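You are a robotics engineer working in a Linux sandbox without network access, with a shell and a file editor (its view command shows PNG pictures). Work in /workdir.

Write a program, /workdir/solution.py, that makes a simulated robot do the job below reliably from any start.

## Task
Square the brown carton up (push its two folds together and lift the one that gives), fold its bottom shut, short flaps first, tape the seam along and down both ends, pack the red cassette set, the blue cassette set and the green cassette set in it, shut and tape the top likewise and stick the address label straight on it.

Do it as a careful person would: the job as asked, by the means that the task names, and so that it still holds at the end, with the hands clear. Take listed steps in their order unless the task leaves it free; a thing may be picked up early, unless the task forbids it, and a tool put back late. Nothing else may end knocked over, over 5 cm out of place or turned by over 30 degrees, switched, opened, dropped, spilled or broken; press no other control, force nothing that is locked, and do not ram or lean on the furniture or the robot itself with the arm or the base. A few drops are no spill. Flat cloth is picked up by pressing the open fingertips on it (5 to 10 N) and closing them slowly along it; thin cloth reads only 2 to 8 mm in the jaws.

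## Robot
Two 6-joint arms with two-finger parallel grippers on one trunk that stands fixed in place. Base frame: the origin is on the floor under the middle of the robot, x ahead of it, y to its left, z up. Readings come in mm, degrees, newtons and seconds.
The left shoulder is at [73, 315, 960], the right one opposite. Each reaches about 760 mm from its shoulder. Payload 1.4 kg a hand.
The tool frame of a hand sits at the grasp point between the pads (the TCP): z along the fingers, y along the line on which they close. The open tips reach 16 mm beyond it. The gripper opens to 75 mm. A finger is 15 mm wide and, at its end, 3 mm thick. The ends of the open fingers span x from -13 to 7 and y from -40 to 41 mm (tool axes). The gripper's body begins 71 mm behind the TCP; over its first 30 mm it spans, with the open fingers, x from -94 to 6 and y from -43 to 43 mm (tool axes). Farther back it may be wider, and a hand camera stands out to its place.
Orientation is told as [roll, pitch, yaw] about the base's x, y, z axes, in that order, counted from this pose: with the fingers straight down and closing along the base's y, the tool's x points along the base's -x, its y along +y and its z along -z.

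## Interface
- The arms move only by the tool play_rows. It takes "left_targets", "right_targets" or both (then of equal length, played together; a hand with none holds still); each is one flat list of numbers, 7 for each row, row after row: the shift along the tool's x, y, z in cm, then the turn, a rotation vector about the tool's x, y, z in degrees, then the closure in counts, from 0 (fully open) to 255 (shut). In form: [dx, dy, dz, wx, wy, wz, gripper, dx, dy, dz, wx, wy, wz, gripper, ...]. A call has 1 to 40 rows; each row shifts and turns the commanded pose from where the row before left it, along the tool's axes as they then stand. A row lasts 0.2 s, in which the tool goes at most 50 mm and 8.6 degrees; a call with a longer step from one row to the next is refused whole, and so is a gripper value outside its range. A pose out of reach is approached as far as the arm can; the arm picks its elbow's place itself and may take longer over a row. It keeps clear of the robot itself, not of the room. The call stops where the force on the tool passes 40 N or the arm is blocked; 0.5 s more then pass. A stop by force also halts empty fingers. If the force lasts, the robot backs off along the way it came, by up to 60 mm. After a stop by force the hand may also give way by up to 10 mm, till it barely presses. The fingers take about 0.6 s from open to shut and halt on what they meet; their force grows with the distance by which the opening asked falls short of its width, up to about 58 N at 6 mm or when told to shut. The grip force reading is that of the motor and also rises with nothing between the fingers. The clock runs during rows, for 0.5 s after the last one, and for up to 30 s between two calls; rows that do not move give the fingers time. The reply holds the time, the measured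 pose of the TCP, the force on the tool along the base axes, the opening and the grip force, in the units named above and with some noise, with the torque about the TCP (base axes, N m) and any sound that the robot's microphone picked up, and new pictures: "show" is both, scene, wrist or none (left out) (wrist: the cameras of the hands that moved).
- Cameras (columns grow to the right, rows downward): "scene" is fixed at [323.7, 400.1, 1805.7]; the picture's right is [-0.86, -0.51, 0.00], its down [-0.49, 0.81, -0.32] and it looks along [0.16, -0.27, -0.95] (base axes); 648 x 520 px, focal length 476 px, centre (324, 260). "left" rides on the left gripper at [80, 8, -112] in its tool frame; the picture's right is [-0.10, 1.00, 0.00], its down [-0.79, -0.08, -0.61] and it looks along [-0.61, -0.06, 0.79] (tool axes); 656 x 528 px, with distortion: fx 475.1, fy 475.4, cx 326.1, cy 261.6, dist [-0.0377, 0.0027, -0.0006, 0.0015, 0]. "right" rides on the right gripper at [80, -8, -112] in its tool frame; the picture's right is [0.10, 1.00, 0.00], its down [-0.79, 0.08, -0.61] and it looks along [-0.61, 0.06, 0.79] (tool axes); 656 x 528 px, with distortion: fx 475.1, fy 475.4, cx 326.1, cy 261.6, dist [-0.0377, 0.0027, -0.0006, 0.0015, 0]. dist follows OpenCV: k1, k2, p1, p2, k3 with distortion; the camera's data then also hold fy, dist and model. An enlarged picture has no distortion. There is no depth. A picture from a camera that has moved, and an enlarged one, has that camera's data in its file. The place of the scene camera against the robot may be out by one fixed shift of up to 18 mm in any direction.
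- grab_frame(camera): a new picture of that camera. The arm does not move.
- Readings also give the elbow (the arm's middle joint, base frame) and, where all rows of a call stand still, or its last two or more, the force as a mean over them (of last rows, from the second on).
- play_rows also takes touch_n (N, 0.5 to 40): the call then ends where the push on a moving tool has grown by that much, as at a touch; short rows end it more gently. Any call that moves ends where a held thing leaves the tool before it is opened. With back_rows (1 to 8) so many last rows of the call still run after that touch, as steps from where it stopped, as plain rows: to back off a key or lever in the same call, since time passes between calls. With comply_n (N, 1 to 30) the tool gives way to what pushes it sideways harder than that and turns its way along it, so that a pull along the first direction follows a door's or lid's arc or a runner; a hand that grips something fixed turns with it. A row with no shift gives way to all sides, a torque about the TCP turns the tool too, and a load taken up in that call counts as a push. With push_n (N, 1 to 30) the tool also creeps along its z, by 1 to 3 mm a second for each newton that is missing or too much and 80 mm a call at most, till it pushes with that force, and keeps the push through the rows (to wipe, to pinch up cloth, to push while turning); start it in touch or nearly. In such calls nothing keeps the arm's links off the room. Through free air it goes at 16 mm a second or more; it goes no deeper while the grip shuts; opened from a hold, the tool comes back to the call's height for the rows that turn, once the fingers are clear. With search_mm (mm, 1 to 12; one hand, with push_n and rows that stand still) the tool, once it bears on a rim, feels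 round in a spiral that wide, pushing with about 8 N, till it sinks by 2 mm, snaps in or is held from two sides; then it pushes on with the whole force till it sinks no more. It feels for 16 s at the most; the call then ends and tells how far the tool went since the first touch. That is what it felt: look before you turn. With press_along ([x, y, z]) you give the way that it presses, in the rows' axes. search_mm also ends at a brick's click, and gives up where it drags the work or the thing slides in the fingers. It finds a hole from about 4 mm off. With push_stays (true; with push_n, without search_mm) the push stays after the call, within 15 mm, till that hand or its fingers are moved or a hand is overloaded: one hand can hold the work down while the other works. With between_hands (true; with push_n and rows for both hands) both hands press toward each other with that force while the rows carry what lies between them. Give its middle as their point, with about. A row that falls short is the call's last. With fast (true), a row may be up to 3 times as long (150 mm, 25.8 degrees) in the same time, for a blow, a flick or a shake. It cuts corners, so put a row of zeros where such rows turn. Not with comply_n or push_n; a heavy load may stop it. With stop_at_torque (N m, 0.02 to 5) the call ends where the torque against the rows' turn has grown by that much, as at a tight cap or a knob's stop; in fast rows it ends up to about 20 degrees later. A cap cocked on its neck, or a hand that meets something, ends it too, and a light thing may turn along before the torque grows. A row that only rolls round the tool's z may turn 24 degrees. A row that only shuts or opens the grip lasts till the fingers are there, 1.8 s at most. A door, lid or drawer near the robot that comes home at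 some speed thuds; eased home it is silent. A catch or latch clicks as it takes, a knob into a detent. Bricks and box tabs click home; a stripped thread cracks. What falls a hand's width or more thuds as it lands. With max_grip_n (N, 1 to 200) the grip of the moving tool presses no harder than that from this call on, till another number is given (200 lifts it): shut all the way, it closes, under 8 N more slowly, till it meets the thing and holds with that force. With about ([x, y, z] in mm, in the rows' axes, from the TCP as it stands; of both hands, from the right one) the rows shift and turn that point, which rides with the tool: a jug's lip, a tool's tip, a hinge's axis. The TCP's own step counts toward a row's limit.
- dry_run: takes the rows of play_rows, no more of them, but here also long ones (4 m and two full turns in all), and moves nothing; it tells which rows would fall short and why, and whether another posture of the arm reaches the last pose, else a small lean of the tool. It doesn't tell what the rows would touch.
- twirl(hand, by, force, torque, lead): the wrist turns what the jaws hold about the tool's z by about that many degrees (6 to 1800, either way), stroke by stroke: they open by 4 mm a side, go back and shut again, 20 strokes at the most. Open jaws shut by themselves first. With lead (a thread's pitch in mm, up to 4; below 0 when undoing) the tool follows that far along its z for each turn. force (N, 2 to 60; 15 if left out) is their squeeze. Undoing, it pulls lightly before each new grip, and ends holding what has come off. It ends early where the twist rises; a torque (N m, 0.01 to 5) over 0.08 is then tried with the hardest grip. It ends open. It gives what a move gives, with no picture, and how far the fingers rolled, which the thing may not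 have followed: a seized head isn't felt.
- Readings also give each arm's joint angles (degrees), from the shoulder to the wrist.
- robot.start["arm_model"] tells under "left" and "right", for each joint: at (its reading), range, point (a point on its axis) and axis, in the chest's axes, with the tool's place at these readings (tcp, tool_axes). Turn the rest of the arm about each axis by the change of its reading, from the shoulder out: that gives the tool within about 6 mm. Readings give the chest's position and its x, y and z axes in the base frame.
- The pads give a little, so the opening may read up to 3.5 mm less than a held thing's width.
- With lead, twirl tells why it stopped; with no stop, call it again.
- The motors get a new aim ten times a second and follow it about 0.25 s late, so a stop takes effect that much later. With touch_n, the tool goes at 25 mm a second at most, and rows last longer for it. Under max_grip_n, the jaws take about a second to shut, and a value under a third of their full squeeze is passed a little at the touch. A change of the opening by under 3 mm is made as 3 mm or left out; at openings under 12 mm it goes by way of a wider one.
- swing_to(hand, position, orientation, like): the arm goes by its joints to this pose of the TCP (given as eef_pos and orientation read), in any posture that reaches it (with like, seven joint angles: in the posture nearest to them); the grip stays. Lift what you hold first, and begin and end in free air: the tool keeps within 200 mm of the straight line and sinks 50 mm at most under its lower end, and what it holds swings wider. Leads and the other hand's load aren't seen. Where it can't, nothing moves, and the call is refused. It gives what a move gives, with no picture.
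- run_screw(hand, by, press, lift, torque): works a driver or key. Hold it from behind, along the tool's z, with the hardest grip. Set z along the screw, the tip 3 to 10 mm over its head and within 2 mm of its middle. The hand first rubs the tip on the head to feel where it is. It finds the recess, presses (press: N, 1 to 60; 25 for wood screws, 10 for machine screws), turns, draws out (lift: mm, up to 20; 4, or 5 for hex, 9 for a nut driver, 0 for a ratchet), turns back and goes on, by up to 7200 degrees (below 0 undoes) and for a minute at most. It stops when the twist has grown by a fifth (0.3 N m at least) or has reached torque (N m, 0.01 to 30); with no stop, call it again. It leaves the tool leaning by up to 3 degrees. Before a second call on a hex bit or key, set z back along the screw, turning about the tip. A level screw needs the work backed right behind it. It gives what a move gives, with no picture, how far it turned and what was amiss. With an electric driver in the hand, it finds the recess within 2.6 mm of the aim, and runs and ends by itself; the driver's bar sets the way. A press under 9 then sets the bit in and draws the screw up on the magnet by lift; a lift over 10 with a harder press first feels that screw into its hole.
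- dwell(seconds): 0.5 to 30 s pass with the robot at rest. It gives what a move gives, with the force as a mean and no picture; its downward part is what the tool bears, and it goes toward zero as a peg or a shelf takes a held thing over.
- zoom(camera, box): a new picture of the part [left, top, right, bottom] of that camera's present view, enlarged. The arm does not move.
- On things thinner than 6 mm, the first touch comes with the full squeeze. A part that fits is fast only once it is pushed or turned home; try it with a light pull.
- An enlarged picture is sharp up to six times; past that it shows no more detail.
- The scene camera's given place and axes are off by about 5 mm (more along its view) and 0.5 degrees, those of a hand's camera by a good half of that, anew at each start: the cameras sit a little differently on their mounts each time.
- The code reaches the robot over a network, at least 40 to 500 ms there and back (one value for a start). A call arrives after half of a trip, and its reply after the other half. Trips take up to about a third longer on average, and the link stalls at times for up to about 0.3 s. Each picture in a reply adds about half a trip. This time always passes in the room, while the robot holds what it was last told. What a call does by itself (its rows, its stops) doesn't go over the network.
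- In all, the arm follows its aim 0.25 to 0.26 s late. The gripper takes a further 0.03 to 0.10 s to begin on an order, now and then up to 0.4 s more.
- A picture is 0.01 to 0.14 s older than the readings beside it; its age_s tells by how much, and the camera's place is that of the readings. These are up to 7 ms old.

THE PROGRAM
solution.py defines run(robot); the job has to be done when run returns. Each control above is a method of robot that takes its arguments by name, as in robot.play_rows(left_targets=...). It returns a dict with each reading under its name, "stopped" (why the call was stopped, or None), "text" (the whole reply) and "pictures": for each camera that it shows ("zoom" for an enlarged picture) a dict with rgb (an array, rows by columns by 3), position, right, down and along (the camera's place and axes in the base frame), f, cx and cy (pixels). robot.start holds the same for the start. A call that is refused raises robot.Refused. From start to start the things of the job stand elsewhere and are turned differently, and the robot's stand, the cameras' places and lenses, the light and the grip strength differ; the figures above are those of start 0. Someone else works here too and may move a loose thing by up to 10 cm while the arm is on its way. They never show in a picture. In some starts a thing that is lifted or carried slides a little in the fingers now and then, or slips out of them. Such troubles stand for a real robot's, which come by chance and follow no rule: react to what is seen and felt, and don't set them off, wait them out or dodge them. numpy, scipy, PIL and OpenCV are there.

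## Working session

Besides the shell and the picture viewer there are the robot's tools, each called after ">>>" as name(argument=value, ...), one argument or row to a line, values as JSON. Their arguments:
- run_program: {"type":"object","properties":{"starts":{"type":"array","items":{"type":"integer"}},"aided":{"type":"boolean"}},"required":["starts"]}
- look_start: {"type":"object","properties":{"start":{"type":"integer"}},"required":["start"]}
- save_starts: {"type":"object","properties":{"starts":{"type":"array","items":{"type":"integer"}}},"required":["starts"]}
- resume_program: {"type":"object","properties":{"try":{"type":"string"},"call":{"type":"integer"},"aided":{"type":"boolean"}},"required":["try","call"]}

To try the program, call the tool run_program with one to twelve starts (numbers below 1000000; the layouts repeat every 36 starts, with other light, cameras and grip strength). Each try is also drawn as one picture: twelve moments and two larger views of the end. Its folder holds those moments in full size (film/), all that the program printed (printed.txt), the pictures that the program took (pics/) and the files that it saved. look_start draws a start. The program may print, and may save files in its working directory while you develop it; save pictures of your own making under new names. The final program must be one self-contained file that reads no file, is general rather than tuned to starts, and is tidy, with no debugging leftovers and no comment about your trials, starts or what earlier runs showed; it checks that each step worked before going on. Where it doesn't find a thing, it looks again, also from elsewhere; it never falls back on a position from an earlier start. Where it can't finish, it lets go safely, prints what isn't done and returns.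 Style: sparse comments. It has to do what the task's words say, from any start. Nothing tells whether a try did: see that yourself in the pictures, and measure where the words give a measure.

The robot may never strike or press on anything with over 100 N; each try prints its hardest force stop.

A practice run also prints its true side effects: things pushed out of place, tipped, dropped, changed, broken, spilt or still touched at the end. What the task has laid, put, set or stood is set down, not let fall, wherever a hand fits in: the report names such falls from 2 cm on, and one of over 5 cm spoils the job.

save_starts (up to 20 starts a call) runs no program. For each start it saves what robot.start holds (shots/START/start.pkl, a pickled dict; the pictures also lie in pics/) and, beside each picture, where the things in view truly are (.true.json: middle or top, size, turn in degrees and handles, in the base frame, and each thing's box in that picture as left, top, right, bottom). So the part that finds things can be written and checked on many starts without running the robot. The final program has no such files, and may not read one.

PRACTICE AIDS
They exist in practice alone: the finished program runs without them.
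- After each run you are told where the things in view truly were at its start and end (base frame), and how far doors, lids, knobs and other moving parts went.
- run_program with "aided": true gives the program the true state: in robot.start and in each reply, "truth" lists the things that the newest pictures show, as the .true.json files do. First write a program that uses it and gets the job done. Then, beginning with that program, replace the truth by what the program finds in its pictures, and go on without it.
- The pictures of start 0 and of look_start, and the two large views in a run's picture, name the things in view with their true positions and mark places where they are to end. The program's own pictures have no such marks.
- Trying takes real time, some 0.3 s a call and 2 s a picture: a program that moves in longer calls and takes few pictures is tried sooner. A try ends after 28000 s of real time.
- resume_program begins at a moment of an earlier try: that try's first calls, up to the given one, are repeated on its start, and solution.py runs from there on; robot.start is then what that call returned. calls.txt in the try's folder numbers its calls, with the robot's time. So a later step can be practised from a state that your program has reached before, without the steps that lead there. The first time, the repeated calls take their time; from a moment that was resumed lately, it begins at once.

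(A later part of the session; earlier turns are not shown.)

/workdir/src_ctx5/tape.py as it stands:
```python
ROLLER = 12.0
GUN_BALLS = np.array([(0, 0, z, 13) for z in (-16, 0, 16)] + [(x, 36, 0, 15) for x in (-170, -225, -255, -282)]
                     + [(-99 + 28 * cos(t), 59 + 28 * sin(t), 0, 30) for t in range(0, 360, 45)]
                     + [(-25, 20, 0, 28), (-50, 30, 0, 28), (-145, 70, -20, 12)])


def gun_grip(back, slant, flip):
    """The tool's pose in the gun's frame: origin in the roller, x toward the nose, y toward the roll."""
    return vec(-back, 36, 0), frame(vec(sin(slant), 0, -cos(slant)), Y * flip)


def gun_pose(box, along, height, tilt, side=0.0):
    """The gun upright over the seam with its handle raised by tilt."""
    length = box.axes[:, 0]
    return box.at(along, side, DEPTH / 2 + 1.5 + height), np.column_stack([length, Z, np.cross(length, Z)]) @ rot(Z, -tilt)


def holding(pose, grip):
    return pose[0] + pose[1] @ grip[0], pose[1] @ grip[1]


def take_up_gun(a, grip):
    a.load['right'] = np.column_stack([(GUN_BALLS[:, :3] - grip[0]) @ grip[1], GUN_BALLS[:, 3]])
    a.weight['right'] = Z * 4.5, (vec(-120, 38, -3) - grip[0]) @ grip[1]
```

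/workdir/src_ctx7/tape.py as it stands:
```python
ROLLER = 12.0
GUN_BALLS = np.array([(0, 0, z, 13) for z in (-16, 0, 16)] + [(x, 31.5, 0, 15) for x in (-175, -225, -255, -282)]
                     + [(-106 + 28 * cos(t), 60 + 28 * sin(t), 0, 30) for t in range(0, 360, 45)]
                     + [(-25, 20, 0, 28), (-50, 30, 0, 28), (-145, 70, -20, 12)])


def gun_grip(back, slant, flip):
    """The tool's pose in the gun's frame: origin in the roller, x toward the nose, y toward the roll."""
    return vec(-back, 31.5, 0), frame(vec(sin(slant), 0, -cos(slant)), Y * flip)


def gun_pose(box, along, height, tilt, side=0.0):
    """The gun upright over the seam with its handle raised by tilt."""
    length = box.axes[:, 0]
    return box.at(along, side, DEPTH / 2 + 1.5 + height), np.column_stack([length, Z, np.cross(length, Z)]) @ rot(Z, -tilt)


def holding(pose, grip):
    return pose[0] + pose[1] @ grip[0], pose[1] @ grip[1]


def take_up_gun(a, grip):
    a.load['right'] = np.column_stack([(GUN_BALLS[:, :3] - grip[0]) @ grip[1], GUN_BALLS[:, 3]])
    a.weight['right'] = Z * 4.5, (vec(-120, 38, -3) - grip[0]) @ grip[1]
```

```bash
cd /workdir && cat src/tape.py
```

```text
ROLLER = vec(141, -51.5, 0)
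GUN_BALLS = np.array([(0, 0, z, 13) for z in (-16, 0, 16)] + [(x, 31.5, 0, 15) for x in (-175, -225, -255, -282)]
                     + [(-106 + 28 * cos(t), 60 + 28 * sin(t), 0, 30) for t in range(0, 360, 45)]
                     + [(-25, 20, 0, 28), (-50, 30, 0, 28), (-145, 70, -20, 12)])
# The tool's pose in the gun's frame, which has its origin in the roller, x toward the nose and y toward the roll.
GUN_GRIP = vec(-178, 31.5, 0), frame(vec(sin(18), 0, -cos(18)), -Y)
GUN_WEIGHT, GUN_MIDDLE = 4.5, vec(-120, 38, -3)
# The roller's way: along the carton, over its top, the handle's tilt, and the push along the carton and up.
DOWN_FAR = [(135, 35, 80, 0, 0), (130, -50, 80, 0, 0)]
UP_FAR = [(116, -50, 80, -5, 0), (116, -36, 80, -5, 1.3), (116, -20, 80, -5, 1.3), (116, -4, 80, -5, 1.3)]
OVER_FAR = [(120, -2, 80, 0, 0), (118, 19, 78, 0, 0), (98, 19, 75, 0, 0), (98, 12, 75, 0, -6), (72, 12, 72, -1.5, -6)]
ALONG = [(x, 12, tilt, -1.5, -6) for x, tilt in ((50, 62), (20, 55), (-10, 50), (-40, 45), (-70, 38), (-97, 35))]
OVER_NEAR = [(-104, 16, 35, 0, 0), (-128, 15, 35, 0, 0), (-128, -17, 32, 0, 0)]
DOWN_NEAR = [(-116, -17, 32, 5, 0), (-116, -32, 32, 5, -1.3), (-116, -46, 32, 5, -1.3)]
CUT = [(-122, -46, 32, 0, 0), (-124, -46, 50, 0, 0), (-140, -25, 50, 0, 0), (-140, 90, 55, 0, 0)]


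def gun_pose(box, along, height, tilt):
    """The gun upright over the seam with its handle raised by tilt."""
    length = box.axes[:, 0]
    return box.at(along, 0, DEPTH / 2 + 1.5 + height), np.column_stack([length, Z, np.cross(length, Z)]) @ rot(Z, -tilt)


def holding(pose, grip):
    return pose[0] + pose[1] @ grip[0], pose[1] @ grip[1]


def gun_load(grip):
    return np.column_stack([(GUN_BALLS[:, :3] - grip[0]) @ grip[1], GUN_BALLS[:, 3]])


def gun_way(box, grip, way):
    return map(np.array, zip(*(holding(gun_pose(box, *k[:3]), grip) for k in way)))


def taping_plan(a, box, blocks):
    ps, Rs = gun_way(box, GUN_GRIP, DOWN_FAR + OVER_FAR[3:] + ALONG[1::2] + OVER_NEAR[2:] + DOWN_NEAR[2:] + CUT[1:])
    return a.score('right', ps[None], Rs[None], 22, blocks, [box.body(False)], False, gun_load(GUN_GRIP))


def gun_on_table(b):
    return vec(*b.gun[:2], TABLE + 29) + rot(Z, b.gun[2]) @ ROLLER, rot(Z, b.gun[2])


def gun_again(b, views):
    """Where the gun lies now, first sought where it lay."""
    others = b.solids('gun')
    pose = best_fit(lambda k: gun_parts(*k)[:1], [b.gun], (4, 4, 2), views, 'red', [*others, gun_parts(*b.gun)[1]], 4, least=0.6)
    return find_gun(views, others) if pose is None else pose


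def carry_gun(a, grip):
    a.hold('right', gun_load(grip), GUN_WEIGHT, (GUN_MIDDLE - grip[0]) @ grip[1])


def take_gun(b):
    """Lifts the gun by its handle; returns the tool's pose in the gun's frame."""
    a = b.a
    for _ in range(5):
        old, (p, R) = b.gun, holding(gun_on_table(b), GUN_GRIP)
        a.closure['right'] = counts(60)
        a.reach('right', p + Z * 75, R, b.blocks())
        pose = gun_again(b, [b.e.hand('right'), b.e.scene(p, 450)])
        note('gun', old, pose)
        b.set_gun(b.search('tape gun', lambda views: gun_again(b, views), p, ['right']) if pose is None else pose)
        if pose is None or norm(b.gun - old) > 12:
            continue
        p, R = holding(gun_on_table(b), GUN_GRIP)
        a.move('right', p + Z * 45, R)
        a.move('right', p, speed=12)
        a.settle('right', p, np.zeros(3), 1.5)
        if 17 < a.grip('right', 0, max_grip_n=200) < 28:
            grip = GUN_GRIP
            carry_gun(a, grip)
            del b.things['gun']
            a.play({'right': glide((p, R), (p + Z * 30, R), 8) + glide((p + Z * 30, R), (p + Z * 60, R), 15)})
            return grip
        a.grip('right', 60)
        a.move('right', p + Z * 75, R)
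    raise Trouble('the tape gun could not be gripped')


def put_gun_back(b, grip):
    a, (p, R) = b.a, holding(gun_on_table(b), grip)
    a.reach('right', p + Z * 50, R, b.blocks())
    a.move('right', p + Z * 8, speed=12)
    a.shift('right', -Z * 6, speed=3)
    a.hold('right', None)
    a.play({'right': [(p - Z, R)] * 2})
    a.grip('right', 56)
    a.shift('right', Z * 80)
    b.set_gun(b.gun)


class Roller:
    """Leads the gun's roller over the carton; slip is where it truly is less where it reads, in the carton's axes."""

    def __init__(self, b, grip):
        self.b, self.grip, self.slip, self.at = b, grip, np.zeros(3), -grip[0] @ grip[1]

    def pose(self, along, height, tilt, push, lift):
        box = self.b.box
        p, R = holding(gun_pose(box, along, height, tilt), self.grip)
        return braced('right', p - box.axes @ self.slip, R, box.axes[:, 0] * push + Z * lift, self.at)

    def miss(self, along, height, *_):
        """What the roller lacks of that place, in the carton's axes."""
        box = self.b.box
        return (gun_pose(box, along, height, 0)[0] - self.b.a.point('right', self.at)) @ box.axes - self.slip

    def follow(self, way):
        """Returns how many lengths of tape were heard to come off the roll."""
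        a, stops = self.b.a, [self.b.a.aim['right']] + [self.pose(*k) for k in way]
        if a.play({'right': through(stops, 8, 4, self.at)}):
            raise Blocked('the tape gun is held up')
        gspy(self.b, self.grip, way[-1]); note('      slip', self.slip, 'miss', self.miss(*way[-1]), a.heard)
        return a.heard.count('rip')

    def press(self, place, axis):
        """Presses on a face, which shows where the roller is along that axis."""
        rips = self.follow([place])
        self.slip[axis] += np.clip(self.miss(*place)[axis], -14, 14)
        return rips + self.follow([place])

    def line_up(self, place):
        """Lines the roller up with the seam, by the camera of the hand that holds the flaps."""
        b, sides = self.b, np.arange(-60, 60.1, 0.5)
        view, box = b.e.hand('left'), b.box
        turns, spans = np.arange(-8, 8.1, 0.5), np.arange(-20, 96, 2.0)
        lines = box.at(0, 0, DEPTH / 2 + 1.5) + (rot(Z, turns) @ box.axes[:, 0])[:, None] * spans[:, None]
        strips = lines[:, None] + np.outer(sides, box.axes[:, 1])[:, None]
        light, free = (vec(*(view.sample(image, strip) for strip in strips)) for image in (view.tones()[..., 1], view.free))
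        dips = ((ndimage.median_filter(light, (1, 31, 1)) - light) * ndimage.minimum_filter1d(free, 15, 1)).mean(-1)
        turn, side = np.unravel_index(np.argmax(ndimage.uniform_filter1d(dips, 5)), dips.shape)
        note('seam', turns[turn], sides[side], dips.max())
        if dips.max() > 0.12:
            b.set_box(box.but(middle=box.at(0, sides[side], 0), axes=rot(Z, turns[turn]) @ box.axes))
        box, roller = b.box, b.a.point('right', self.at)
        lines = (roller - box.axes[:, 0] * 12 + np.outer(np.arange(-4, 16), Z))[:, None] + np.outer(sides, box.axes[:, 1])
        tape = view.sample(view.mask('tape'), lines).mean(0)
        match = np.convolve(tape, np.r_[[-1] * 16, [1] * 100, [-1] * 16] / 100, 'same')
        note('roller', sides[np.argmax(match)], match.max())
        if match.max() > 0.4:
            self.slip[1] = sides[np.argmax(match)]

    def tape_wall(self, clear, way):
        """Rolls over a wall; if no tape comes, again a little to either side."""
        for side in (0, 7, -14):
            self.slip[1] += side
            self.follow(clear)
            if self.press(way[0], 0) + self.follow(way[1:]):
                return True
            self.follow([(clear[-1][0], *way[-1][1:3], 0, 0)])
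            clear = clear[-1:]
        self.slip[1] += 7
        return False


def hold_shut(b):
    """Presses both long flaps down with the open left hand; returns whether they lie flat."""
    a, box = b.a, b.box
    length, across = box.axes.T[:2]
    side = 0.5 * FLAP * (sin(box.folds[3]) - sin(box.folds[2]))
    heights, widths = vec(135, 105, 90, 75, 64, 56, 51, 50), vec(75, 75, 75, 70, 62, 54, 48, 48)
    tips = np.array([box.at(-20, side * share, h) for share, h in zip(np.clip((heights - 60) / 45, 0, 1), heights)])
    leans = np.array([frame(length * sin(t) - Z * cos(t), across) for t in (35, 45)])
    score, _, axes = best_path(tip_plan(a, 'left', tips, leans, b.blocks('carton'), [box.body(False)], 75, other=True))
    note('hold', score, axes[0].T @ box.axes)
    path = tip_path('left', tips, np.outer((0, 0, 3, 7, 10, 11, 12, 12), -Z), axes)
    a.closure['left'] = 0
    a.travel('left', *path[0], parts(b))
    if b.box_moved(['left']):
        return False
    a.play({'left': [(*pose, counts(width)) for pose, width in zip(path, widths) for _ in range(2)]})
    spy(b, 'held')
    note('tips', (a.point('left') - box.middle) @ box.axes)
    b.set_box(box.but(folds=(90, 90, 90, 90)))
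    return a.point('left')[2] < box.middle[2] + DEPTH / 2 + 12


def pressing_plan(a, box, blocks, grip=GUN_GRIP):
    """The shut left hand bears on the top beside the seam, clear of the gun's way."""
    way = OVER_FAR[-1:] + ALONG[::2] + ALONG[-1:] + DOWN_NEAR[-1:] + CUT[1::2]
    right = arm_balls('right', inverse('right', *gun_way(box, grip, way))[0], 22, gun_load(grip))
    leans = hands(bearing(-box.axes[:, 1]) + vec(0, 15, 30, 45, 60), (25, 40, 55), range(-180, 1, 45))
    options = []
    for along in (-20, 20):
        score, ps, Rs = tip_plan(a, 'left', np.array([box.at(along, 57, h) for h in (95, 50)]), leans, blocks, [box.body(False)])
        apart = gap_between(arm_balls('left', inverse('left', ps[:, 1:], Rs[:, 1:])[0], 0), right).min(-1)
        options.append(best_path((np.minimum(np.minimum(score, apart / 2 - 2), 9) - 2 * Rs[:, 0, 2, 2] - 1, ps, Rs)))
    return max(options, key=lambda option: option[0])


def press_top(b, grip):
    a = b.a
    score, ps, Rs = pressing_plan(a, b.box, b.blocks('carton'), grip)
    note('press', score, (ps[1] - b.box.middle) @ b.box.axes, Rs[0].T @ b.box.axes)
    a.closure['left'] = 255
    a.travel('left', ps[0], Rs[0], b.blocks())
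    a.move('left', ps[1] + Z * 8, speed=12)
    a.move('left', *braced('left', ps[1], Rs[1], -Z * 13), speed=4)


def lay_strip(b, grip):
    """Lays one strip up the far wall, along the seam and down the near wall; returns whether all of it was heard."""
    a, roller = b.a, Roller(b, grip)
    a.reach('right', *roller.pose(*DOWN_FAR[0]), parts(b))
    a.level('right')
    if not hold_shut(b):
        return False
    roller.line_up(DOWN_FAR[0])
    if not roller.tape_wall(DOWN_FAR, UP_FAR):
        roller.follow(DOWN_FAR[::-1])
        return False
    roller.follow(OVER_FAR[:3])
    rips = roller.press(OVER_FAR[3], 2) + roller.follow(OVER_FAR[4:])
    lift_off(a, 'left', b.box)
    press_top(b, grip)
    spy(b, 'pressed')
    rips += roller.follow(ALONG[:-1])
    roller.slip[2] += np.clip(roller.miss(*ALONG[-2])[2], -10, 10)
    edge = ALONG[-1][0] + roller.miss(*ALONG[-2])[0]
    rips += roller.follow([(edge, *ALONG[-1][1:])])
    roller.slip[0] -= 9
    whole = roller.tape_wall(OVER_NEAR, DOWN_NEAR)
    roller.follow(CUT)
    return whole and rips >= 6


def lift_off(a, side, box):
    """Takes a hand that presses on the carton's top off it."""
    p, R = a.pose(side)
    if p[2] < box.middle[2] + DEPTH / 2 + 45:
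        a.move(side, p + Z * 3, R, speed=5)
        a.shift(side, Z * 45 - R[:, 2] * 25)


def near_end_bare(b):
    """Whether the left camera sees bare card where the strip should end."""
    box = b.box
    length, across = box.axes.T[:2]
    points = box.at(-LENGTH / 2 - 3.5, 0, DEPTH / 2) - np.outer((12, 20, 28), Z)
    view = b.e.look('left', points[1], b.blocks(), bearing(length), 40, 330)
    rows = points[:, None] + np.outer((-50, -42, -34, -12, 0, 12, 34, 42, 50), across)
    step = vec(-0.5, 1, -0.5) @ view.sample(view.tones(), rows).reshape(3, 3, 3, 3).mean((0, 2))
    note('near end', norm(step - step.mean()) * 100, unit(points[1] - view.p) @ length * 100)
    return view.sample(view.free, rows).min() > 0.9 and unit(points[1] - view.p) @ length > 0.5 and norm(step - step.mean()) < 0.05


def tape(b):
    """Tapes the upper end's seam and puts the gun back."""
    a, blocks = b.a, b.blocks('carton')
    for _ in range(4):
        whole = False
        if min(taping_plan(a, b.box, blocks)[0], pressing_plan(a, b.box, blocks)[0]) < 3:
            bring_box(b, b.spot)
        try:
            grip = take_gun(b)
            try:
                whole = lay_strip(b, grip)
            except Blocked:
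                a.shift('right', Z * 110)
            note('strip', whole)
            lift_off(a, 'left', b.box)
            a.park('left', b.blocks())
            put_gun_back(b, grip)
        except Slipped:
            a.hold('right', None)
            a.shift('right', Z * 60)
            lift_off(a, 'left', b.box)
            b.set_gun(b.search('tape gun', lambda views: gun_again(b, views), gun_on_table(b)[0]))
        b.see_box((8, 5, 1, 0.1 if whole else 10), [] if whole else [b.box.but(folds=(85, 85, 45, 45))])
        if whole and (FAKE or not near_end_bare(b)):
            return
    raise Trouble('the seam does not get taped')
```

```bash
cd /workdir && cat src/flat.py src/erect.py
```

```text
PARTING, LEDGE = np.arange(2, 28, 2.5), 98.0


def flat_point(pose, along, across, height=0.0):
    """A point by its distance from the flat carton's left fold, from the middle of its walls and from the table."""
    local = np.stack(np.broadcast_arrays(np.subtract(along, 100), across, height), -1)
    return vec(*pose[:2], TABLE) + local @ rot(Z, pose[2]).T


def flat_pose(box):
    return vec(*(box.wall((1, -1))[0][:2]), bearing(box.axes[:, 0]))


def lower_tip(R):
    """The end of the lower finger of an open hand."""
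    return vec(0, -40.5 * np.sign(R[2, 1]), 16)


def parting_plan(a, pose, blocks):
    """The left hand on the lowest flap's ledge and the right hand raising the right fold a little: score and paths."""
    yaw, angles = pose[2], PARTING
    tips = flat_point(pose, 200 + 135 * cos(angles) + 4.7 * sin(angles), -15, 135 * sin(angles) - 4.7 * cos(angles))
    azimuth, roll = np.array(list(itertools.product((-30, -15, -45, 0), (70, -90))), float).T
    Rs = repeated(hand(yaw + 180 + azimuth, 45, roll), len(angles))
    ends = np.r_[flat_point(pose, 365, -15, (6, 40)), tips[-1:]] - Rs[:, :3] @ TIP
    score = a.score('right', ends, Rs[:, :3], 0, blocks[1:], blocks[:1], other=False)
    plans = {'right': (np.minimum(score, 10) - np.abs(azimuth + 30) / 20 - (roll < 0), tips - Rs @ TIP, Rs)}
    Rs = repeated(hands([yaw + 90], (50, 46), [90]), len(angles))
    ps = flat_point(pose, LEDGE, np.linspace(-135, -110, len(angles)), 4) - Rs @ lower_tip(Rs[0, 0])
    plans['left'] = np.minimum(a.score('left', ps, Rs, 75, blocks[1:], blocks[:1], other=False), (10, 9)), ps, Rs
    return a.pair(plans, (75, 0))


def pushing_plan(a, pose, shear, blocks):
    """A fingertip against each fold while the right one rises, till the walls are well past square."""
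    u, angles = heading(pose[2]), np.r_[np.linspace(min(shear, 50), 60, 13), np.arange(65, 123, 5)]
    late = np.clip((angles - 60) / 30, 0, 1)
    radius = 140 - 15 * late
    tips = {'left': flat_point(pose, np.full(len(angles), -6), 0, 4),
            'right': flat_point(pose, 208 + radius * cos(angles), 0, radius * sin(angles) + np.maximum(14 * late - 10, 6 - radius * sin(angles)))}
    leans = {'left': np.interp(angles, (45, 120), (18, 58)), 'right': np.interp(angles, (75, 120), (0, -25))}
    tilt, roll = np.array(list(itertools.product((0, -10, -20, 10), (90, -90))), float).T[..., None]
    plans = {}
    for side in SIDES:
        Rs = rot(u, -tilt * (side == 'right')) @ hand(pose[2], leans[side], roll)
        ps = tips[side] - Rs @ TIP
        plans[side] = a.score(side, ps[:, ::4], Rs[:, ::4], 0, blocks[1:], blocks[:1], other=False) - np.abs(tilt[:, 0]) / 10, ps, Rs
    return *a.pair(plans), angles


def swept(pose):
    """The room that the flat carton takes at a pose and while it is opened there."""
    return [Block(flat_point(pose, along, across, 40), pose[2], (*size, 80))
            for along, across, size in ((130, 0, (430, 250)), (115, -160, (200, 120)), (-100, 0, (200, 240)))]


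def opening_place(b):
    """The pose at which the flat carton is best opened and stood up."""
    now, fixed = flat_pose(b.box), b.blocks('carton', *ORDER)
    poses = [now] + [vec(x, y, yaw) for x in range(420, 541, 30) for y in range(-90, 301, 30) for yaw in (-90, -75, -105, -60, -120)]
    sets = np.array([outline(b.things[c]) for c in ORDER])
    cost = lambda p: (norm(p[:2] - (465, 70)) / 60 + abs(p[2] + 90) / 15 + (p is not now) * (2 + norm(p - now) / 150)
                      + (gap(sets, swept(p)) < 0).sum() * (0.7 + max(0, p[1] + 520 - b.table[1]) / 30))
    best = -np.inf, now
    for pose in sorted(poses, key=cost):
        margin = 0 if pose is now else 14
        if gap(outline(swept(pose)[0]), fixed[1:]) < margin + 5 or inside(b.table, flat_point(pose, (0, 115, 340), (-100, -145, -100))).min() < margin:
            continue
        score = min(parting_plan(b.a, pose, fixed)[0], pushing_plan(b.a, pose, 12, fixed)[0])
        if score > best[0]:
            score = min(score, standing_plan(b.a, lying(*pose, 65), b.spot, fixed)[0])
            best = max(best, (score, pose), key=lambda option: option[0])
        if score > 5 + margin / 7:
            break
    return best[1]


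def slide_track(b, goal, blocks):
    """Poses along which the flat carton can slide to the goal."""
    now, random = flat_pose(b.box), np.random.default_rng(0)
    goal = vec(*goal[:2], now[2] + wrap(goal[2] - now[2]))
    rim = outline(Block((70, 0, TABLE + 10), 0, (340, 240, 0)), 25)[:, :3]

    def clear(poses):
        points = np.pad(poses[:, None, :2], ((0, 0), (0, 0), (0, 1))) + rim @ np.swapaxes(rot(Z, poses[:, 2]), 1, 2)
        return np.minimum(gap(np.pad(points, ((0, 0), (0, 0), (0, 1))), blocks), inside(b.table, points.mean(1), (100, 150)))

    ends, options = clear(np.array([now, goal])), []
    for attempt in range(300):
        between = now + (goal - now) * random.uniform(0.2, 0.8, 3) + random.normal(0, (40, 70, 8)) if attempt else (now + goal) / 2
        legs = [np.linspace(p, q, int(max(norm(q[:2] - p[:2]) / 12, abs(q[2] - p[2]) / 3)) + 2) for p, q in ((now, between), (between, goal))]
        track = np.concatenate([legs[0], legs[1][1:]])
        need = np.minimum(22, (ends + 1.5 * np.abs(np.arange(len(track))[:, None] - (0, len(track) - 1))).min(1))
        options.append((len(track) + 5 * max(0, (need - clear(track)).max() - 1), attempt, track))
    return min(options)[2]


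def slide(b, track):
    """Presses on the flat carton with both hands and moves it along the track."""
    a, plans, turn = b.a, {}, -track[len(track) // 2, 2]
    for side in SIDES:
        Rs = repeated(hands(range(-90, 91, 30), (8, 25, 42), range(-90, 91, 45)), len(track))
        points = [np.clip(170 * heading(turn - 90 * SIGN[side] + d), (-140, -95, 0), (140, 95, 0)) * f for d in (0, -30, 30) for f in (1, 0.7)]
        tips = np.array([[flat_point(pose, 170 + x, y, 11) for pose in track] for x, y, _ in points])
        ps, Rs = (tips[:, None] - Rs @ TIP).reshape(-1, len(track), 3), np.tile(Rs, (len(points), 1, 1, 1))
        step = -max(1, len(track) // 3)
        score = np.minimum(a.score(side, ps[:, ::step], Rs[:, ::step], 0, b.blocks('carton'), other=False), 7)
        on_table = np.repeat(inside(b.table, tips).min(1) > 20, len(ps) // len(points))
        plans[side] = score - 20 * ~on_table - 4 * Rs[:, 0, 2, 2] + np.repeat(norm(points) / 60, len(ps) // len(points)), ps, Rs
    score, plans = a.pair(plans, count=60)
    note('slide', score, track[0], track[-1])
    a.closure = dict.fromkeys(SIDES, 255)
    height = WIDTH * sin(b.box.shear)
    a.travel_both({s: (ps[0] + Z * (20 + height), Rs[0]) for s, (ps, Rs) in plans.items()}, b.blocks())
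    if b.box_moved():
        return
    paths = {}
    for side, (ps, Rs) in plans.items():
        a.shift(side, -Z * (8 + height), speed=15)
        touch = a.feel(side, -Z, 30)
        drop = Z * (touch - ps[0] - Rs[0] @ TIP)[2] if touch is not None else 0
        paths[side] = [braced(side, p + drop, R, -Z * 8) for p, R in zip(ps, Rs)]
        a.move(side, *paths[side][0], speed=5)
    a.play({s: path + [(path[-1][0] + 7 * unit(path[-1][0] - path[-2][0]), path[-1][1])] for s, path in paths.items()})
    a.play({s: glide(a.aim[s], (ps[-1] + Z * 45, Rs[-1]), 12) for s, (ps, Rs) in plans.items()})
    b.set_box(lying(*track[-1], b.box.shear))


def see_lying(b, *shears):
    """Finds the lying carton again; its walls may stand at any of these angles."""
    pose, others = flat_pose(b.box), b.solids('carton')

    def find(views):
        fitted = lambda guesses: best_fit(lambda k: lying(*k).plates(), guesses, (10, 10, 4, 5), views, 'card', others, 10, least=0.72)
        found, guesses = fitted([(*pose, shear) for shear in shears]), []
        for shear in shears if found is None else ():
            for x, y, yaw in locate([(plan_of(views, 'card', 10 + 70 * sin(shear), others), (200 + 140 * cos(shear), 240))], count=1):
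                yaw = pose[2] + wrap(yaw - pose[2], 180)
                guesses.append((*(vec(x, y, 0) - 70 * cos(shear) * heading(yaw))[:2], yaw, shear))
        return fitted(guesses) if guesses else found

    found = b.search('carton', find, b.box.middle)
    b.set_box(lying(*found[:3], max(found[3], 2)))
    spy(b, 'seen')


def bring_carton(b):
    """Clears the cassette sets away and slides the flat carton to where it can be opened."""
    for _ in range(7):
        goal = opening_place(b)
        track = slide_track(b, goal, b.blocks('carton', *ORDER)[1:])
        zones = swept(goal) + [Block(flat_point(p, 170, 0, 40), p[2], (385, 285, 80)) for p in track[1:]]
        zones += [Block(b.spot.middle, yaw, (430, 178, 400)) for yaw in (0, 45, 90, 135)]
        zones.append(Block((*PACKING_PLACE[:2], TABLE), 0, (270, 360, 400)))
        in_way = sorted((c for c in ORDER if gap(outline(b.things[c]), zones) < -12), key=lambda c: -b.things[c].middle[1])
        note('bring', flat_pose(b.box), goal, len(track), in_way)
        if in_way:
            b.a.park('right', b.blocks())
        for colour in in_way:
            stage(b, colour, zones)
        if norm(track[-1] - track[0]) > 1:
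            slide(b, track[np.abs(track[:, 2] - track[0, 2]) <= 62])
        elif not in_way:
            return
        see_lying(b, b.box.shear, 2)
    raise Trouble('the carton does not get to where it can be opened')


def touch_table(a, side, at=TIP):
    """Lowers a fingertip onto the table; returns the height at which it reads there."""
    a.shift(side, -Z * (a.point(side, at)[2] - TABLE - 15), speed=15)
    touch = a.feel(side, -Z, 32, 4, at)
    if touch is None:
        raise Trouble('the table is not where it was seen')
    a.move(side, touch + Z * 7 - a.aim[side][1] @ at, speed=6)
    return touch[2] - TABLE


def find_ledge(a, pose, R):
    """Slides a left fingertip in over the lowest flap, which stands out a little, and sets it down there."""
    at = lower_tip(R)
    level, height = touch_table(a, 'left', at), 5.3
    for attempt in range(5):
        for across in (-135, -123, -117, -111 + 2 * attempt):
            tip = flat_point(pose, LEDGE, across, level + height)
            a.move('left', tip - R @ at + a.lag('left', at) * (across > -130), speed=5)
            a.settle('left', tip, at, 0.7, Z)
        tip = a.feel('left', -Z, 15, 3, at)
        landing = 0 if tip is None else tip[2] - TABLE - level
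        note('ledge', level, height, landing, (a.point('left', at) - flat_point(pose, LEDGE, 0)) @ rot(Z, pose[2]))
        if 1.5 < landing < 5.5:
            return tip
        height += 1.2 * np.sign(3.5 - landing)
        a.shift('left', -R[:, 2] * 16, speed=6)
    return None


def part_layers(b):
    """Flat, the folds take more push than these arms have: holds the lowest flap down and raises the right fold a little."""
    a, pose = b.a, flat_pose(b.box)
    score, plans = parting_plan(a, pose, b.blocks('carton'))
    lean, (ps, Rs), u = plans['left'][1][0], plans['right'], heading(pose[2])
    note('part', score, Rs[0][:, 2], lean[:, 2])
    a.closure, at = {'left': 0, 'right': 255}, lower_tip(lean)
    a.travel_both({'left': (flat_point(pose, LEDGE, -135, 35) - lean @ at, lean), 'right': (flat_point(pose, 365, -15, 35) - Rs[0] @ TIP, Rs[0])}, b.blocks())
    if b.box_moved():
        return False
    for side in SIDES:
        a.level(side)
    level, tip = touch_table(a, 'right'), find_ledge(a, pose, lean)
    if tip is not None:
        a.move('left', *braced('left', tip + Z * 2 - lean @ at, lean, -Z * 11, at), speed=3)
        low = flat_point(pose, 352, -15, level + 1)
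        a.move('right', low - Rs[0] @ TIP, speed=6)
        a.settle('right', low)
        trim = a.lag('right') + Z * level
        path = [braced('right', p + trim, R, -4 * (u * cos(angle) + Z * sin(angle))) for p, R, angle in zip(ps, Rs, PARTING)]
        a.move('right', *path[0], speed=5)
        note('under', level, (a.point('right') - flat_point(pose, 0, 0)) @ rot(Z, pose[2]), (a.point('left', at) - flat_point(pose, LEDGE, 0)) @ rot(Z, pose[2]))
        a.play({'right': path + path[-1:] * 10})
        spy(b, 'lifted')
        a.play({'right': path[:4:-1] + [(ps[5] + trim + u * 25, Rs[0])]})
        a.move('left', tip + Z * 3 - heading(pose[2] + 90) * 4 - lean @ at, lean, speed=4)
        a.shift('left', Z * 4 - heading(pose[2] + 90) * 14, speed=6)
    a.play({s: glide(a.aim[s], (a.aim[s][0] - a.aim[s][1][:, 2] * 50, a.aim[s][1])) for s in SIDES})
    return tip is not None


def push_folds(b):
    """Pushes the two folds together and lifts the right one as it gives."""
    a, pose = b.a, flat_pose(b.box)
    score, plans, angles = pushing_plan(a, pose, b.box.shear, b.blocks('carton'))
    note('push', score, [Rs[0][:, 2] for _, Rs in plans.values()])
    inward = {s: heading(pose[2]) * -SIGN[s] for s in SIDES}
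    a.closure = dict.fromkeys(SIDES, 255)
    a.travel_both({s: (ps[0] - inward[s] * 22 + Z * 30, Rs[0]) for s, (ps, Rs) in plans.items()}, b.blocks())
    if b.box_moved():
        return False
    a.level('left')
    lift = {'left': Z * (touch_table(a, 'left') - 4), 'right': Z * 3}
    a.play({s: glide(a.aim[s], (ps[0] - inward[s] * 15 + lift[s], Rs[0]), 8) for s, (ps, Rs) in plans.items()})
    pushes = np.minimum(11, 3.6 / sin(np.minimum(angles, 90)))
    paths = {s: [braced(s, p + lift[s], R, inward[s] * f - Z * 2 * (s == 'left')) for p, R, f in zip(ps, Rs, pushes)] for s, (ps, Rs) in plans.items()}
    a.play({s: glide(a.aim[s], path[0], 4) for s, path in paths.items()})
    a.play({s: path[:1] * 2 + path + path[-1:] * 10 for s, path in paths.items()})
    spy(b, 'over')
    ps, Rs = plans['right']
    a.play({'right': list(zip(ps, Rs))[:10:-2] + [(ps[10] + Z * 50 - inward['right'] * 20, Rs[10])]})
    a.shift('left', Z * 30 - inward['left'] * 30)
    return True


def make_room(b):
    see_lying(b, 2)
    bring_carton(b)


def open_carton(b):
    """Opens the flat carton into a tube that lies on its front wall."""
    parted = False
    for _ in range(9):
        bring_carton(b)
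        pose, before = flat_pose(b.box), b.box.shear
        if before < 9 and not parted:
            parted = part_layers(b)
            see_lying(b, 6, 14)
            continue
        if push_folds(b):
            b.things['carton'], parted = Block(flat_point(pose, 130, 0, 75), pose[2], (280, 250, 150)), False
            see_lying(b, 60, 45, 25, before)
        else:
            see_lying(b, before)
        if b.box.shear > 48:
            return
    raise Trouble('the carton does not open')
def approach(ps, Rs, backs=(60, 30, 0)):
    """The poses by which the hand comes in along its fingers to the first pose of each path."""
    return ps[:, :1] - np.outer(backs, (1, 1, 1)) * Rs[:, :1, :, 2], repeated(Rs[:, 0], len(backs))


def best_path(plan):
    return [x[np.argmax(plan[0])] for x in plan]


def standing_plan(a, box, spot, blocks):
    """Score, path and hand for pinching the lying carton's upper bottom flap, turning it up and taking it over spot."""
    flap, t, options = (1, 1), np.linspace(0, 1, 25), []
    pitch, on = np.minimum(90, 144 * t), np.clip(1.5 * t - 0.4, 0, 1)
    middles = box.middle + np.outer(on, spot.middle - box.middle)
    middles[:, 2] = TABLE + 74 * cos(pitch) + 120 * sin(pitch) + np.minimum(25, 100 * t)
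    along, lean, roll = np.array(list(itertools.product((-50, -25, 0, 25, 50), range(-50, 51, 10), (90, -90))), float).T
    for side, bend in itertools.product(SIDES, (25, 35)):
        swing = wrap(bearing(spot.axes[:, 0]) - bearing(box.axes[:, 0]) + 90 + 90 * SIGN[side])
        track = [box.but(middle=m, axes=R) for m, R in zip(middles, rot(Z, swing * on) @ rot(box.axes[:, 0], -pitch) @ box.axes)]
        bends = np.minimum(0, pitch - bend)
        ps = np.stack([c.on_flap(flap, angle, 44, along) for c, angle in zip(track, bends)], 1)
        Rs = np.array([c.flap_axes(flap, angle) for c, angle in zip(track, bends)]) @ (rot(X, 180 + lean) @ rot(Z, roll))[:, None]
        score = np.minimum(a.score(side, ps[:, ::3], Rs[:, ::3], 10, blocks, other=False),
                           a.score(side, *approach(ps, Rs), 75, blocks + [box.flap(f) for f in FLAPS if f != flap], other=False) + 3)
        options.append((*best_path((np.minimum(score, 10) - np.abs(along) / 25 - bend / 10 + 2.5, ps, Rs)), side))
    return max(options, key=lambda option: option[0])


def stand_up(b):
    """Stands the tube on its top flaps at the work spot."""
    a, box = b.a, b.box
    score, ps, Rs, side = standing_plan(a, box, b.spot, b.blocks('carton'))
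    note('stand', score, side, ps[0], Rs[0][:, 2])
    a.park(OTHER[side], b.blocks())
    a.closure[side] = 0
    a.travel(side, ps[0] - Rs[0][:, 2] * 70, Rs[0], b.blocks())
    a.move(side, ps[0], Rs[0], speed=15)
    a.grip(side, 0, max_grip_n=30)
    spy(b, 'pinched')
    a.play({side: [pose for i in range(len(ps) - 1) for pose in glide((ps[i], Rs[i]), (ps[i + 1], Rs[i + 1]))]})
    spy(b, 'turned')
    a.shift(side, -Z * 6, speed=3)
    a.feel(side, -Z, 30)
    spy(b, 'lowered')
    a.grip(side, 40)
    a.shift(side, -Rs[-1][:, 2] * 60)
    b.set_box(b.spot.but(shear=box.shear - 4))
    b.see_box((12, 6, 7, 6))


def squaring_plan(a, box, goal, far, blocks):
    """Both hands on the long flaps: they take the tube to the goal and shear it to far and back to square."""
    track = [box] + [box.but(middle=p, axes=R) for p, R in glide((box.middle, box.axes), (goal.middle, goal.axes), 15, 4)]
    if far:
        track += [track[-1].but(shear=angle) for angle in (*np.linspace(box.shear, far, 13)[1:], *[far] * 12, *np.linspace(far, 90, 11))]
    along, lean, roll = np.array(list(itertools.product((-50, -25, 0, 25, 50), range(-50, 51, 10), (90, -90))), float).T
    plans = {}
    for side, flap in zip(SIDES, LONG):
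        bends = np.r_[box.folds[FLAPS.index(flap)], np.zeros(len(track) - 1)]
        ps = np.stack([c.on_flap(flap, angle, 46, along) for c, angle in zip(track, bends)], 1)
        Rs = np.array([c.flap_axes(flap, angle) for c, angle in zip(track, bends)]) @ (rot(X, 180 + lean) @ rot(Z, roll))[:, None]
        score = np.minimum(a.score(side, ps[:, ::3], Rs[:, ::3], 10, blocks, other=False),
                           a.score(side, *approach(ps, Rs), 40, blocks + [box.flap(f) for f in SHORT], other=False))
        Rs = Rs[:, [0, *range(len(track)), -1]]
        ps = np.hstack([ps[:, :1] - 60 * Rs[:, :1, :, 2], ps, ps[:, -1:] - 60 * Rs[:, -1:, :, 2]])
        plans[side] = score - np.abs(along) / 50, ps, Rs
    return a.pair(plans, (36, 36), 40)


def square(b):
    """Works the standing tube's creases until it stays square, at the work spot."""
    a, over = b.a, {1: 140.0, -1: 46.0}
    for _ in range(5):
        box = b.box
        way = 1 if box.shear < 90 else -1
        off = abs(box.shear - 90) > 4.5 and box.under.max() < 45
        if not off and at_spot(box, b.spot):
            return
        score, plans = squaring_plan(a, box, b.spot, over[way] if off else None, b.blocks('carton'))
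        note('square', score, box.shear, over[way])
        a.closure = dict.fromkeys(SIDES, counts(40))
        a.travel_both({s: (ps[0], Rs[0]) for s, (ps, Rs) in plans.items()}, parts(b))
        if b.box_moved():
            b.see_box((12, 6, 3, 4))
            continue
        a.play({s: glide(a.aim[s], (ps[1], Rs[1]), 15) + [(ps[1], Rs[1], 255)] for s, (ps, Rs) in plans.items()}, max_grip_n=30)
        spy(b, 'pinched')
        a.play({s: list(zip(ps, Rs))[1:-1] for s, (ps, Rs) in plans.items()})
        spy(b, 'sheared')
        a.play({s: [(ps[-2], Rs[-2], counts(36))] + glide(a.aim[s], (ps[-1], Rs[-1]), 15) for s, (ps, Rs) in plans.items()})
        b.set_box(box.but(middle=b.spot.middle, axes=b.spot.axes, shear=90 if off else box.shear))
        over[way] += off * np.clip(90 - b.see_box((6, 4, 6, 4)).shear, -10, 10)
    if abs(b.box.shear - 90) > 8:
        raise Trouble('the carton does not stay square')


def at_spot(box, spot):
    return norm((box.middle - spot.middle)[:2]) < 14 and box.axes[:, 0] @ spot.axes[:, 0] > cos(6)
```

```bash
cd /workdir && cat fake.py an.py log.sh show.py lays.py
```

```text
# kinematic dry run of solution.py: fake.py START... (perception = truth)
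import os,sys,pickle,copy,inspect,time
import numpy as np
from lays import layouts
L=layouts(); os.makedirs('/tmp/fk',exist_ok=True); os.chdir('/tmp/fk')
def one(st):
    g={}; exec(compile(open('/workdir/solution.py').read(),'/workdir/solution.py','exec'),g); g['FAKE']=True; g['_log']=open(f'/tmp/fk/{st}.txt','w')
    to_rpy=lambda R: g['Rot'].from_matrix(R@g['DOWN']).as_euler('xyz',degrees=True); vec=g['vec']; note=g['note']
    class Fake:
        class Refused(Exception): pass
        def __init__(s):
            s.r=pickle.load(open(f'/workdir/shots/{st}/start.pkl','rb')); s.pics=s.r['pictures']; s.r['stopped']=None; s.P={}; s.rows=0
            for k in g['SIDES']: s.set(k,*g['read_pose'](k,np.array([-40,-5,88,75,90,0.])))
            s.start=s.r
        def put(s,r):
            s.r={**r,'pictures':s.pics}
            for k in g['SIDES']: s.set(k,np.array(r[k+'_eef_pos']),g['from_rpy'](r[k+'_orientation']))
        def set(s,k,p,R): s.P[k]=(p,R); s.r={**s.r,k+'_eef_pos':list(p),k+'_orientation':list(to_rpy(R))}
        def play_rows(s,**kw):
            names=' '.join(f.function for f in inspect.stack(0)[:9])
            for k in g['SIDES']:
                rows=kw.get(k+'_targets')
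                if not rows: continue
                p,R=s.P[k]; worst=(99,)
                for i,r in enumerate(np.reshape(rows,(-1,7))):
                    if np.linalg.norm(r[:3])>5 or np.linalg.norm(r[3:6])>8.6: note('!!LONG',k,i,r)
                    p=p+R@r[:3]*10; R=R@g['from_rotvec'](r[3:6]); q=g['read_joints'](k,p,R); room=np.minimum(q-g['LIMITS'][:,0],g['LIMITS'][:,1]-q).min()
                    room=min(room,np.linalg.norm(g['read_pose'](k,q)[0]-p)*-1+50*(np.linalg.norm(g['read_pose'](k,q)[0]-p)<.5))
                    if room<worst[0]: worst=(room,i,p.round(),q.round())
                if worst[0]<1.5: note('!!REACH',names[16:70],k,worst)
                s.set(k,p,R); w=75*(1-r[6]/255)
                if abs(w-s.r.get('w'+k,-9))>1: s.r[k+'_opening']=max(w,36 if 'cassette' in names else 22 if 'gun' in names else 1.5)
                s.r['w'+k]=w
            s.r={**s.r,'time':s.r['time']+.5+.2*len(rows or kw['left_targets'])/7}
            return s.r
        def zoom(s,**k): return {**s.r,'pictures':{'zoom':s.pics['scene']}}
        def __getattr__(s,n): return lambda **k: s.r
    def feel(s,side,way,far,step=5,at=g['TIP']):
        s.shift(side,way*far*.5); return s.point(side,at)
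    g['Arms'].feel=feel
    g['fit']=lambda shape,guess,*a,**k:(np.array(guess,float),1.,500.)
    def view(s,src,pic):
        v=g['View'](s.a.robot.start['pictures']['scene'],src); v.reset(vec(150,145,130)); return v
    g['Eyes'].view=view
    if 'Roller' in g:
        g['Roller'].line_up=lambda *a:0; g['Roller'].miss=lambda *a:np.zeros(3); f0=g['Roller'].follow; g['Roller'].follow=lambda s,w:f0(s,w)+9
    g['Eyes'].place=lambda s,v:v
    def stock(b):
        l=L[st%36]; l['carton']=l['carton'] or (450,20,-90); f=l['feeder'] or (l['carton'][0]-20,l['carton'][1]-380,-90); lab=l['label'] or (*(vec(*f[:2])-26*g['heading'](f[2]+90)[:2]),f[2])
        b.table=(f[0]-105,max(c[1] for c in l['cas'])+200,-790)
        lf=l['leaf'] or (b.table[0]+570,0,-90); b.things['leaflet']=g['easel']((lf[0]-96,lf[1]),lf[2],470)
        b.set_gun(vec(*(l['gun'] or (f[0]+175,f[1]-40,-90)))); b.set_box(g['lying'](*l['carton'])); b.set_label(vec(*lab))
        cs=l['cas']+[(420,560,0),(330,560,0)]
        b.things.update({c:g['cassette'](*p) for c,p in zip(g['ORDER'],cs)})
    g['STEPS'][0]=('stock',stock)
    g['find_gun']=lambda *a:g['_B'][0].gun; g['find_label']=lambda *a:g['_B'][0].label
    t=time.time(); r=Fake()
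    try: g['run'](r); end='ok'
    except Exception as e: end=repr(e)
    txt=open(f'/tmp/fk/{st}.txt').read()
    if len(sys.argv)==2: print(txt[-5000:])
    print(st,end,'%.0fs cpu %.0fs sim'%(time.time()-t,r.r['time']),txt.count('!!'),'!!',flush=True)
if __name__=='__main__':
    S=[int(x) for x in sys.argv[1:]] or range(36)
    if len(S)>1:
        import multiprocessing as mp
        with mp.Pool(2) as p: p.map(one,S,1)
    else: one(S[0])
import pickle,numpy as np,itertools
src=open('/workdir/solution.py').read().replace("open('log.txt','w')","__import__('sys').stdout")
exec(compile(src,'/workdir/solution.py','exec'),globals())
class R0: start=pickle.load(open('/workdir/shots/13/start.pkl','rb'))
a=Arms(R0); B=[TABLE_TOP,easel((658,-1),-98,470),Block((325,-416,777),-71,(122,144,76)),Block((538,-452,769),-99,(307,125,58))]
def why(side,ps,Rs,blocks,width=10,load=None,touched=()):
    q,room=inverse(side,ps,Rs); b=arm_balls(side,q,width,load)
    for i in range(len(ps)):
        d=np.array([k.distance(b[i,:,:3])-b[i,:,3] for k in list(blocks)+ROBOT_BODY]); d[len(blocks):,:4]=99; k,j=np.unravel_index(d.argmin(),d.shape)
        print('  ',side[0],i,ps[i].round().astype(int).tolist(),'q',q[i].round().astype(int).tolist(),'room',int(room[i]),'gap',int(d.min()),'block',k,'ball',j,'touched',int(gap(arm_balls(side,q[i],width,tips=False),touched)))
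__all__=[k for k in globals() if not k.startswith('__')]
#!/bin/bash
cd /workdir; d=$(ls -dt runs/${RUN}* | head -1); echo $d; tail -${1:-60} $d/log.txt | sed 's/[][(),]/ /g; s/\. / /g; s/  */ /g' | cut -c1-${2:-190}
from tools import *
# show.py COLS W suffix:index ... : brightened montage of pictures of the newest run (index from the end)
d=sorted(glob.glob('runs/*'))[-1] if not os.environ.get('RUN') else glob.glob('runs/'+os.environ['RUN']+'*')[0]; ims=[]
for k in sys.argv[3:]:
    kind,_,idx=k.partition(':'); fs=sorted(glob.glob(f'{d}/pics/*_{kind}.png'),key=lambda f:int(os.path.basename(f).split('_')[0]))
    fs=[fs[-int(i)] for i in idx.split(',')] if idx and idx[0]!='l' else fs[-int(idx[1:] or 99):]
    for f in fs:
        im=(255*(np.array(Image.open(f).convert('RGB'))/255.)**.7).astype(np.uint8); cv2.putText(im,os.path.basename(f)[:-4],(4,22),0,.8,(255,255,0),2); ims.append(im)
grid(ims,int(sys.argv[1]),int(sys.argv[2]))
import json,glob,pickle
import numpy as np
def layouts():
    L={}
    for s in range(36):
        T={}
        fs=glob.glob(f'/workdir/shots/{s}/pics/*.true.json')+glob.glob(f'/workdir/shots/{s+36}/pics/*.true.json')+glob.glob(f'/workdir/shots/{s+72}/pics/*.true.json')
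        for f in fs:
            for t in json.load(open(f))['things']:
                if 'centre' in t and 'yaw' in t: T[t['name']+(str(t['centre']) if 'cass' in t['name'] else '')]=(*t['centre'][:2],t['yaw'])
        L[s]=dict(carton=T.get('brown carton'),feeder=T.get('label feeder'),label=T.get('address label'),gun=T.get('red tape gun'),leaf=T.get('leaflet'),cas=[v for k,v in T.items() if 'cass' in k])
    return L
if __name__=='__main__':
    for s,l in layouts().items(): print(s,[k for k,v in l.items() if v is None],end='; ')
```

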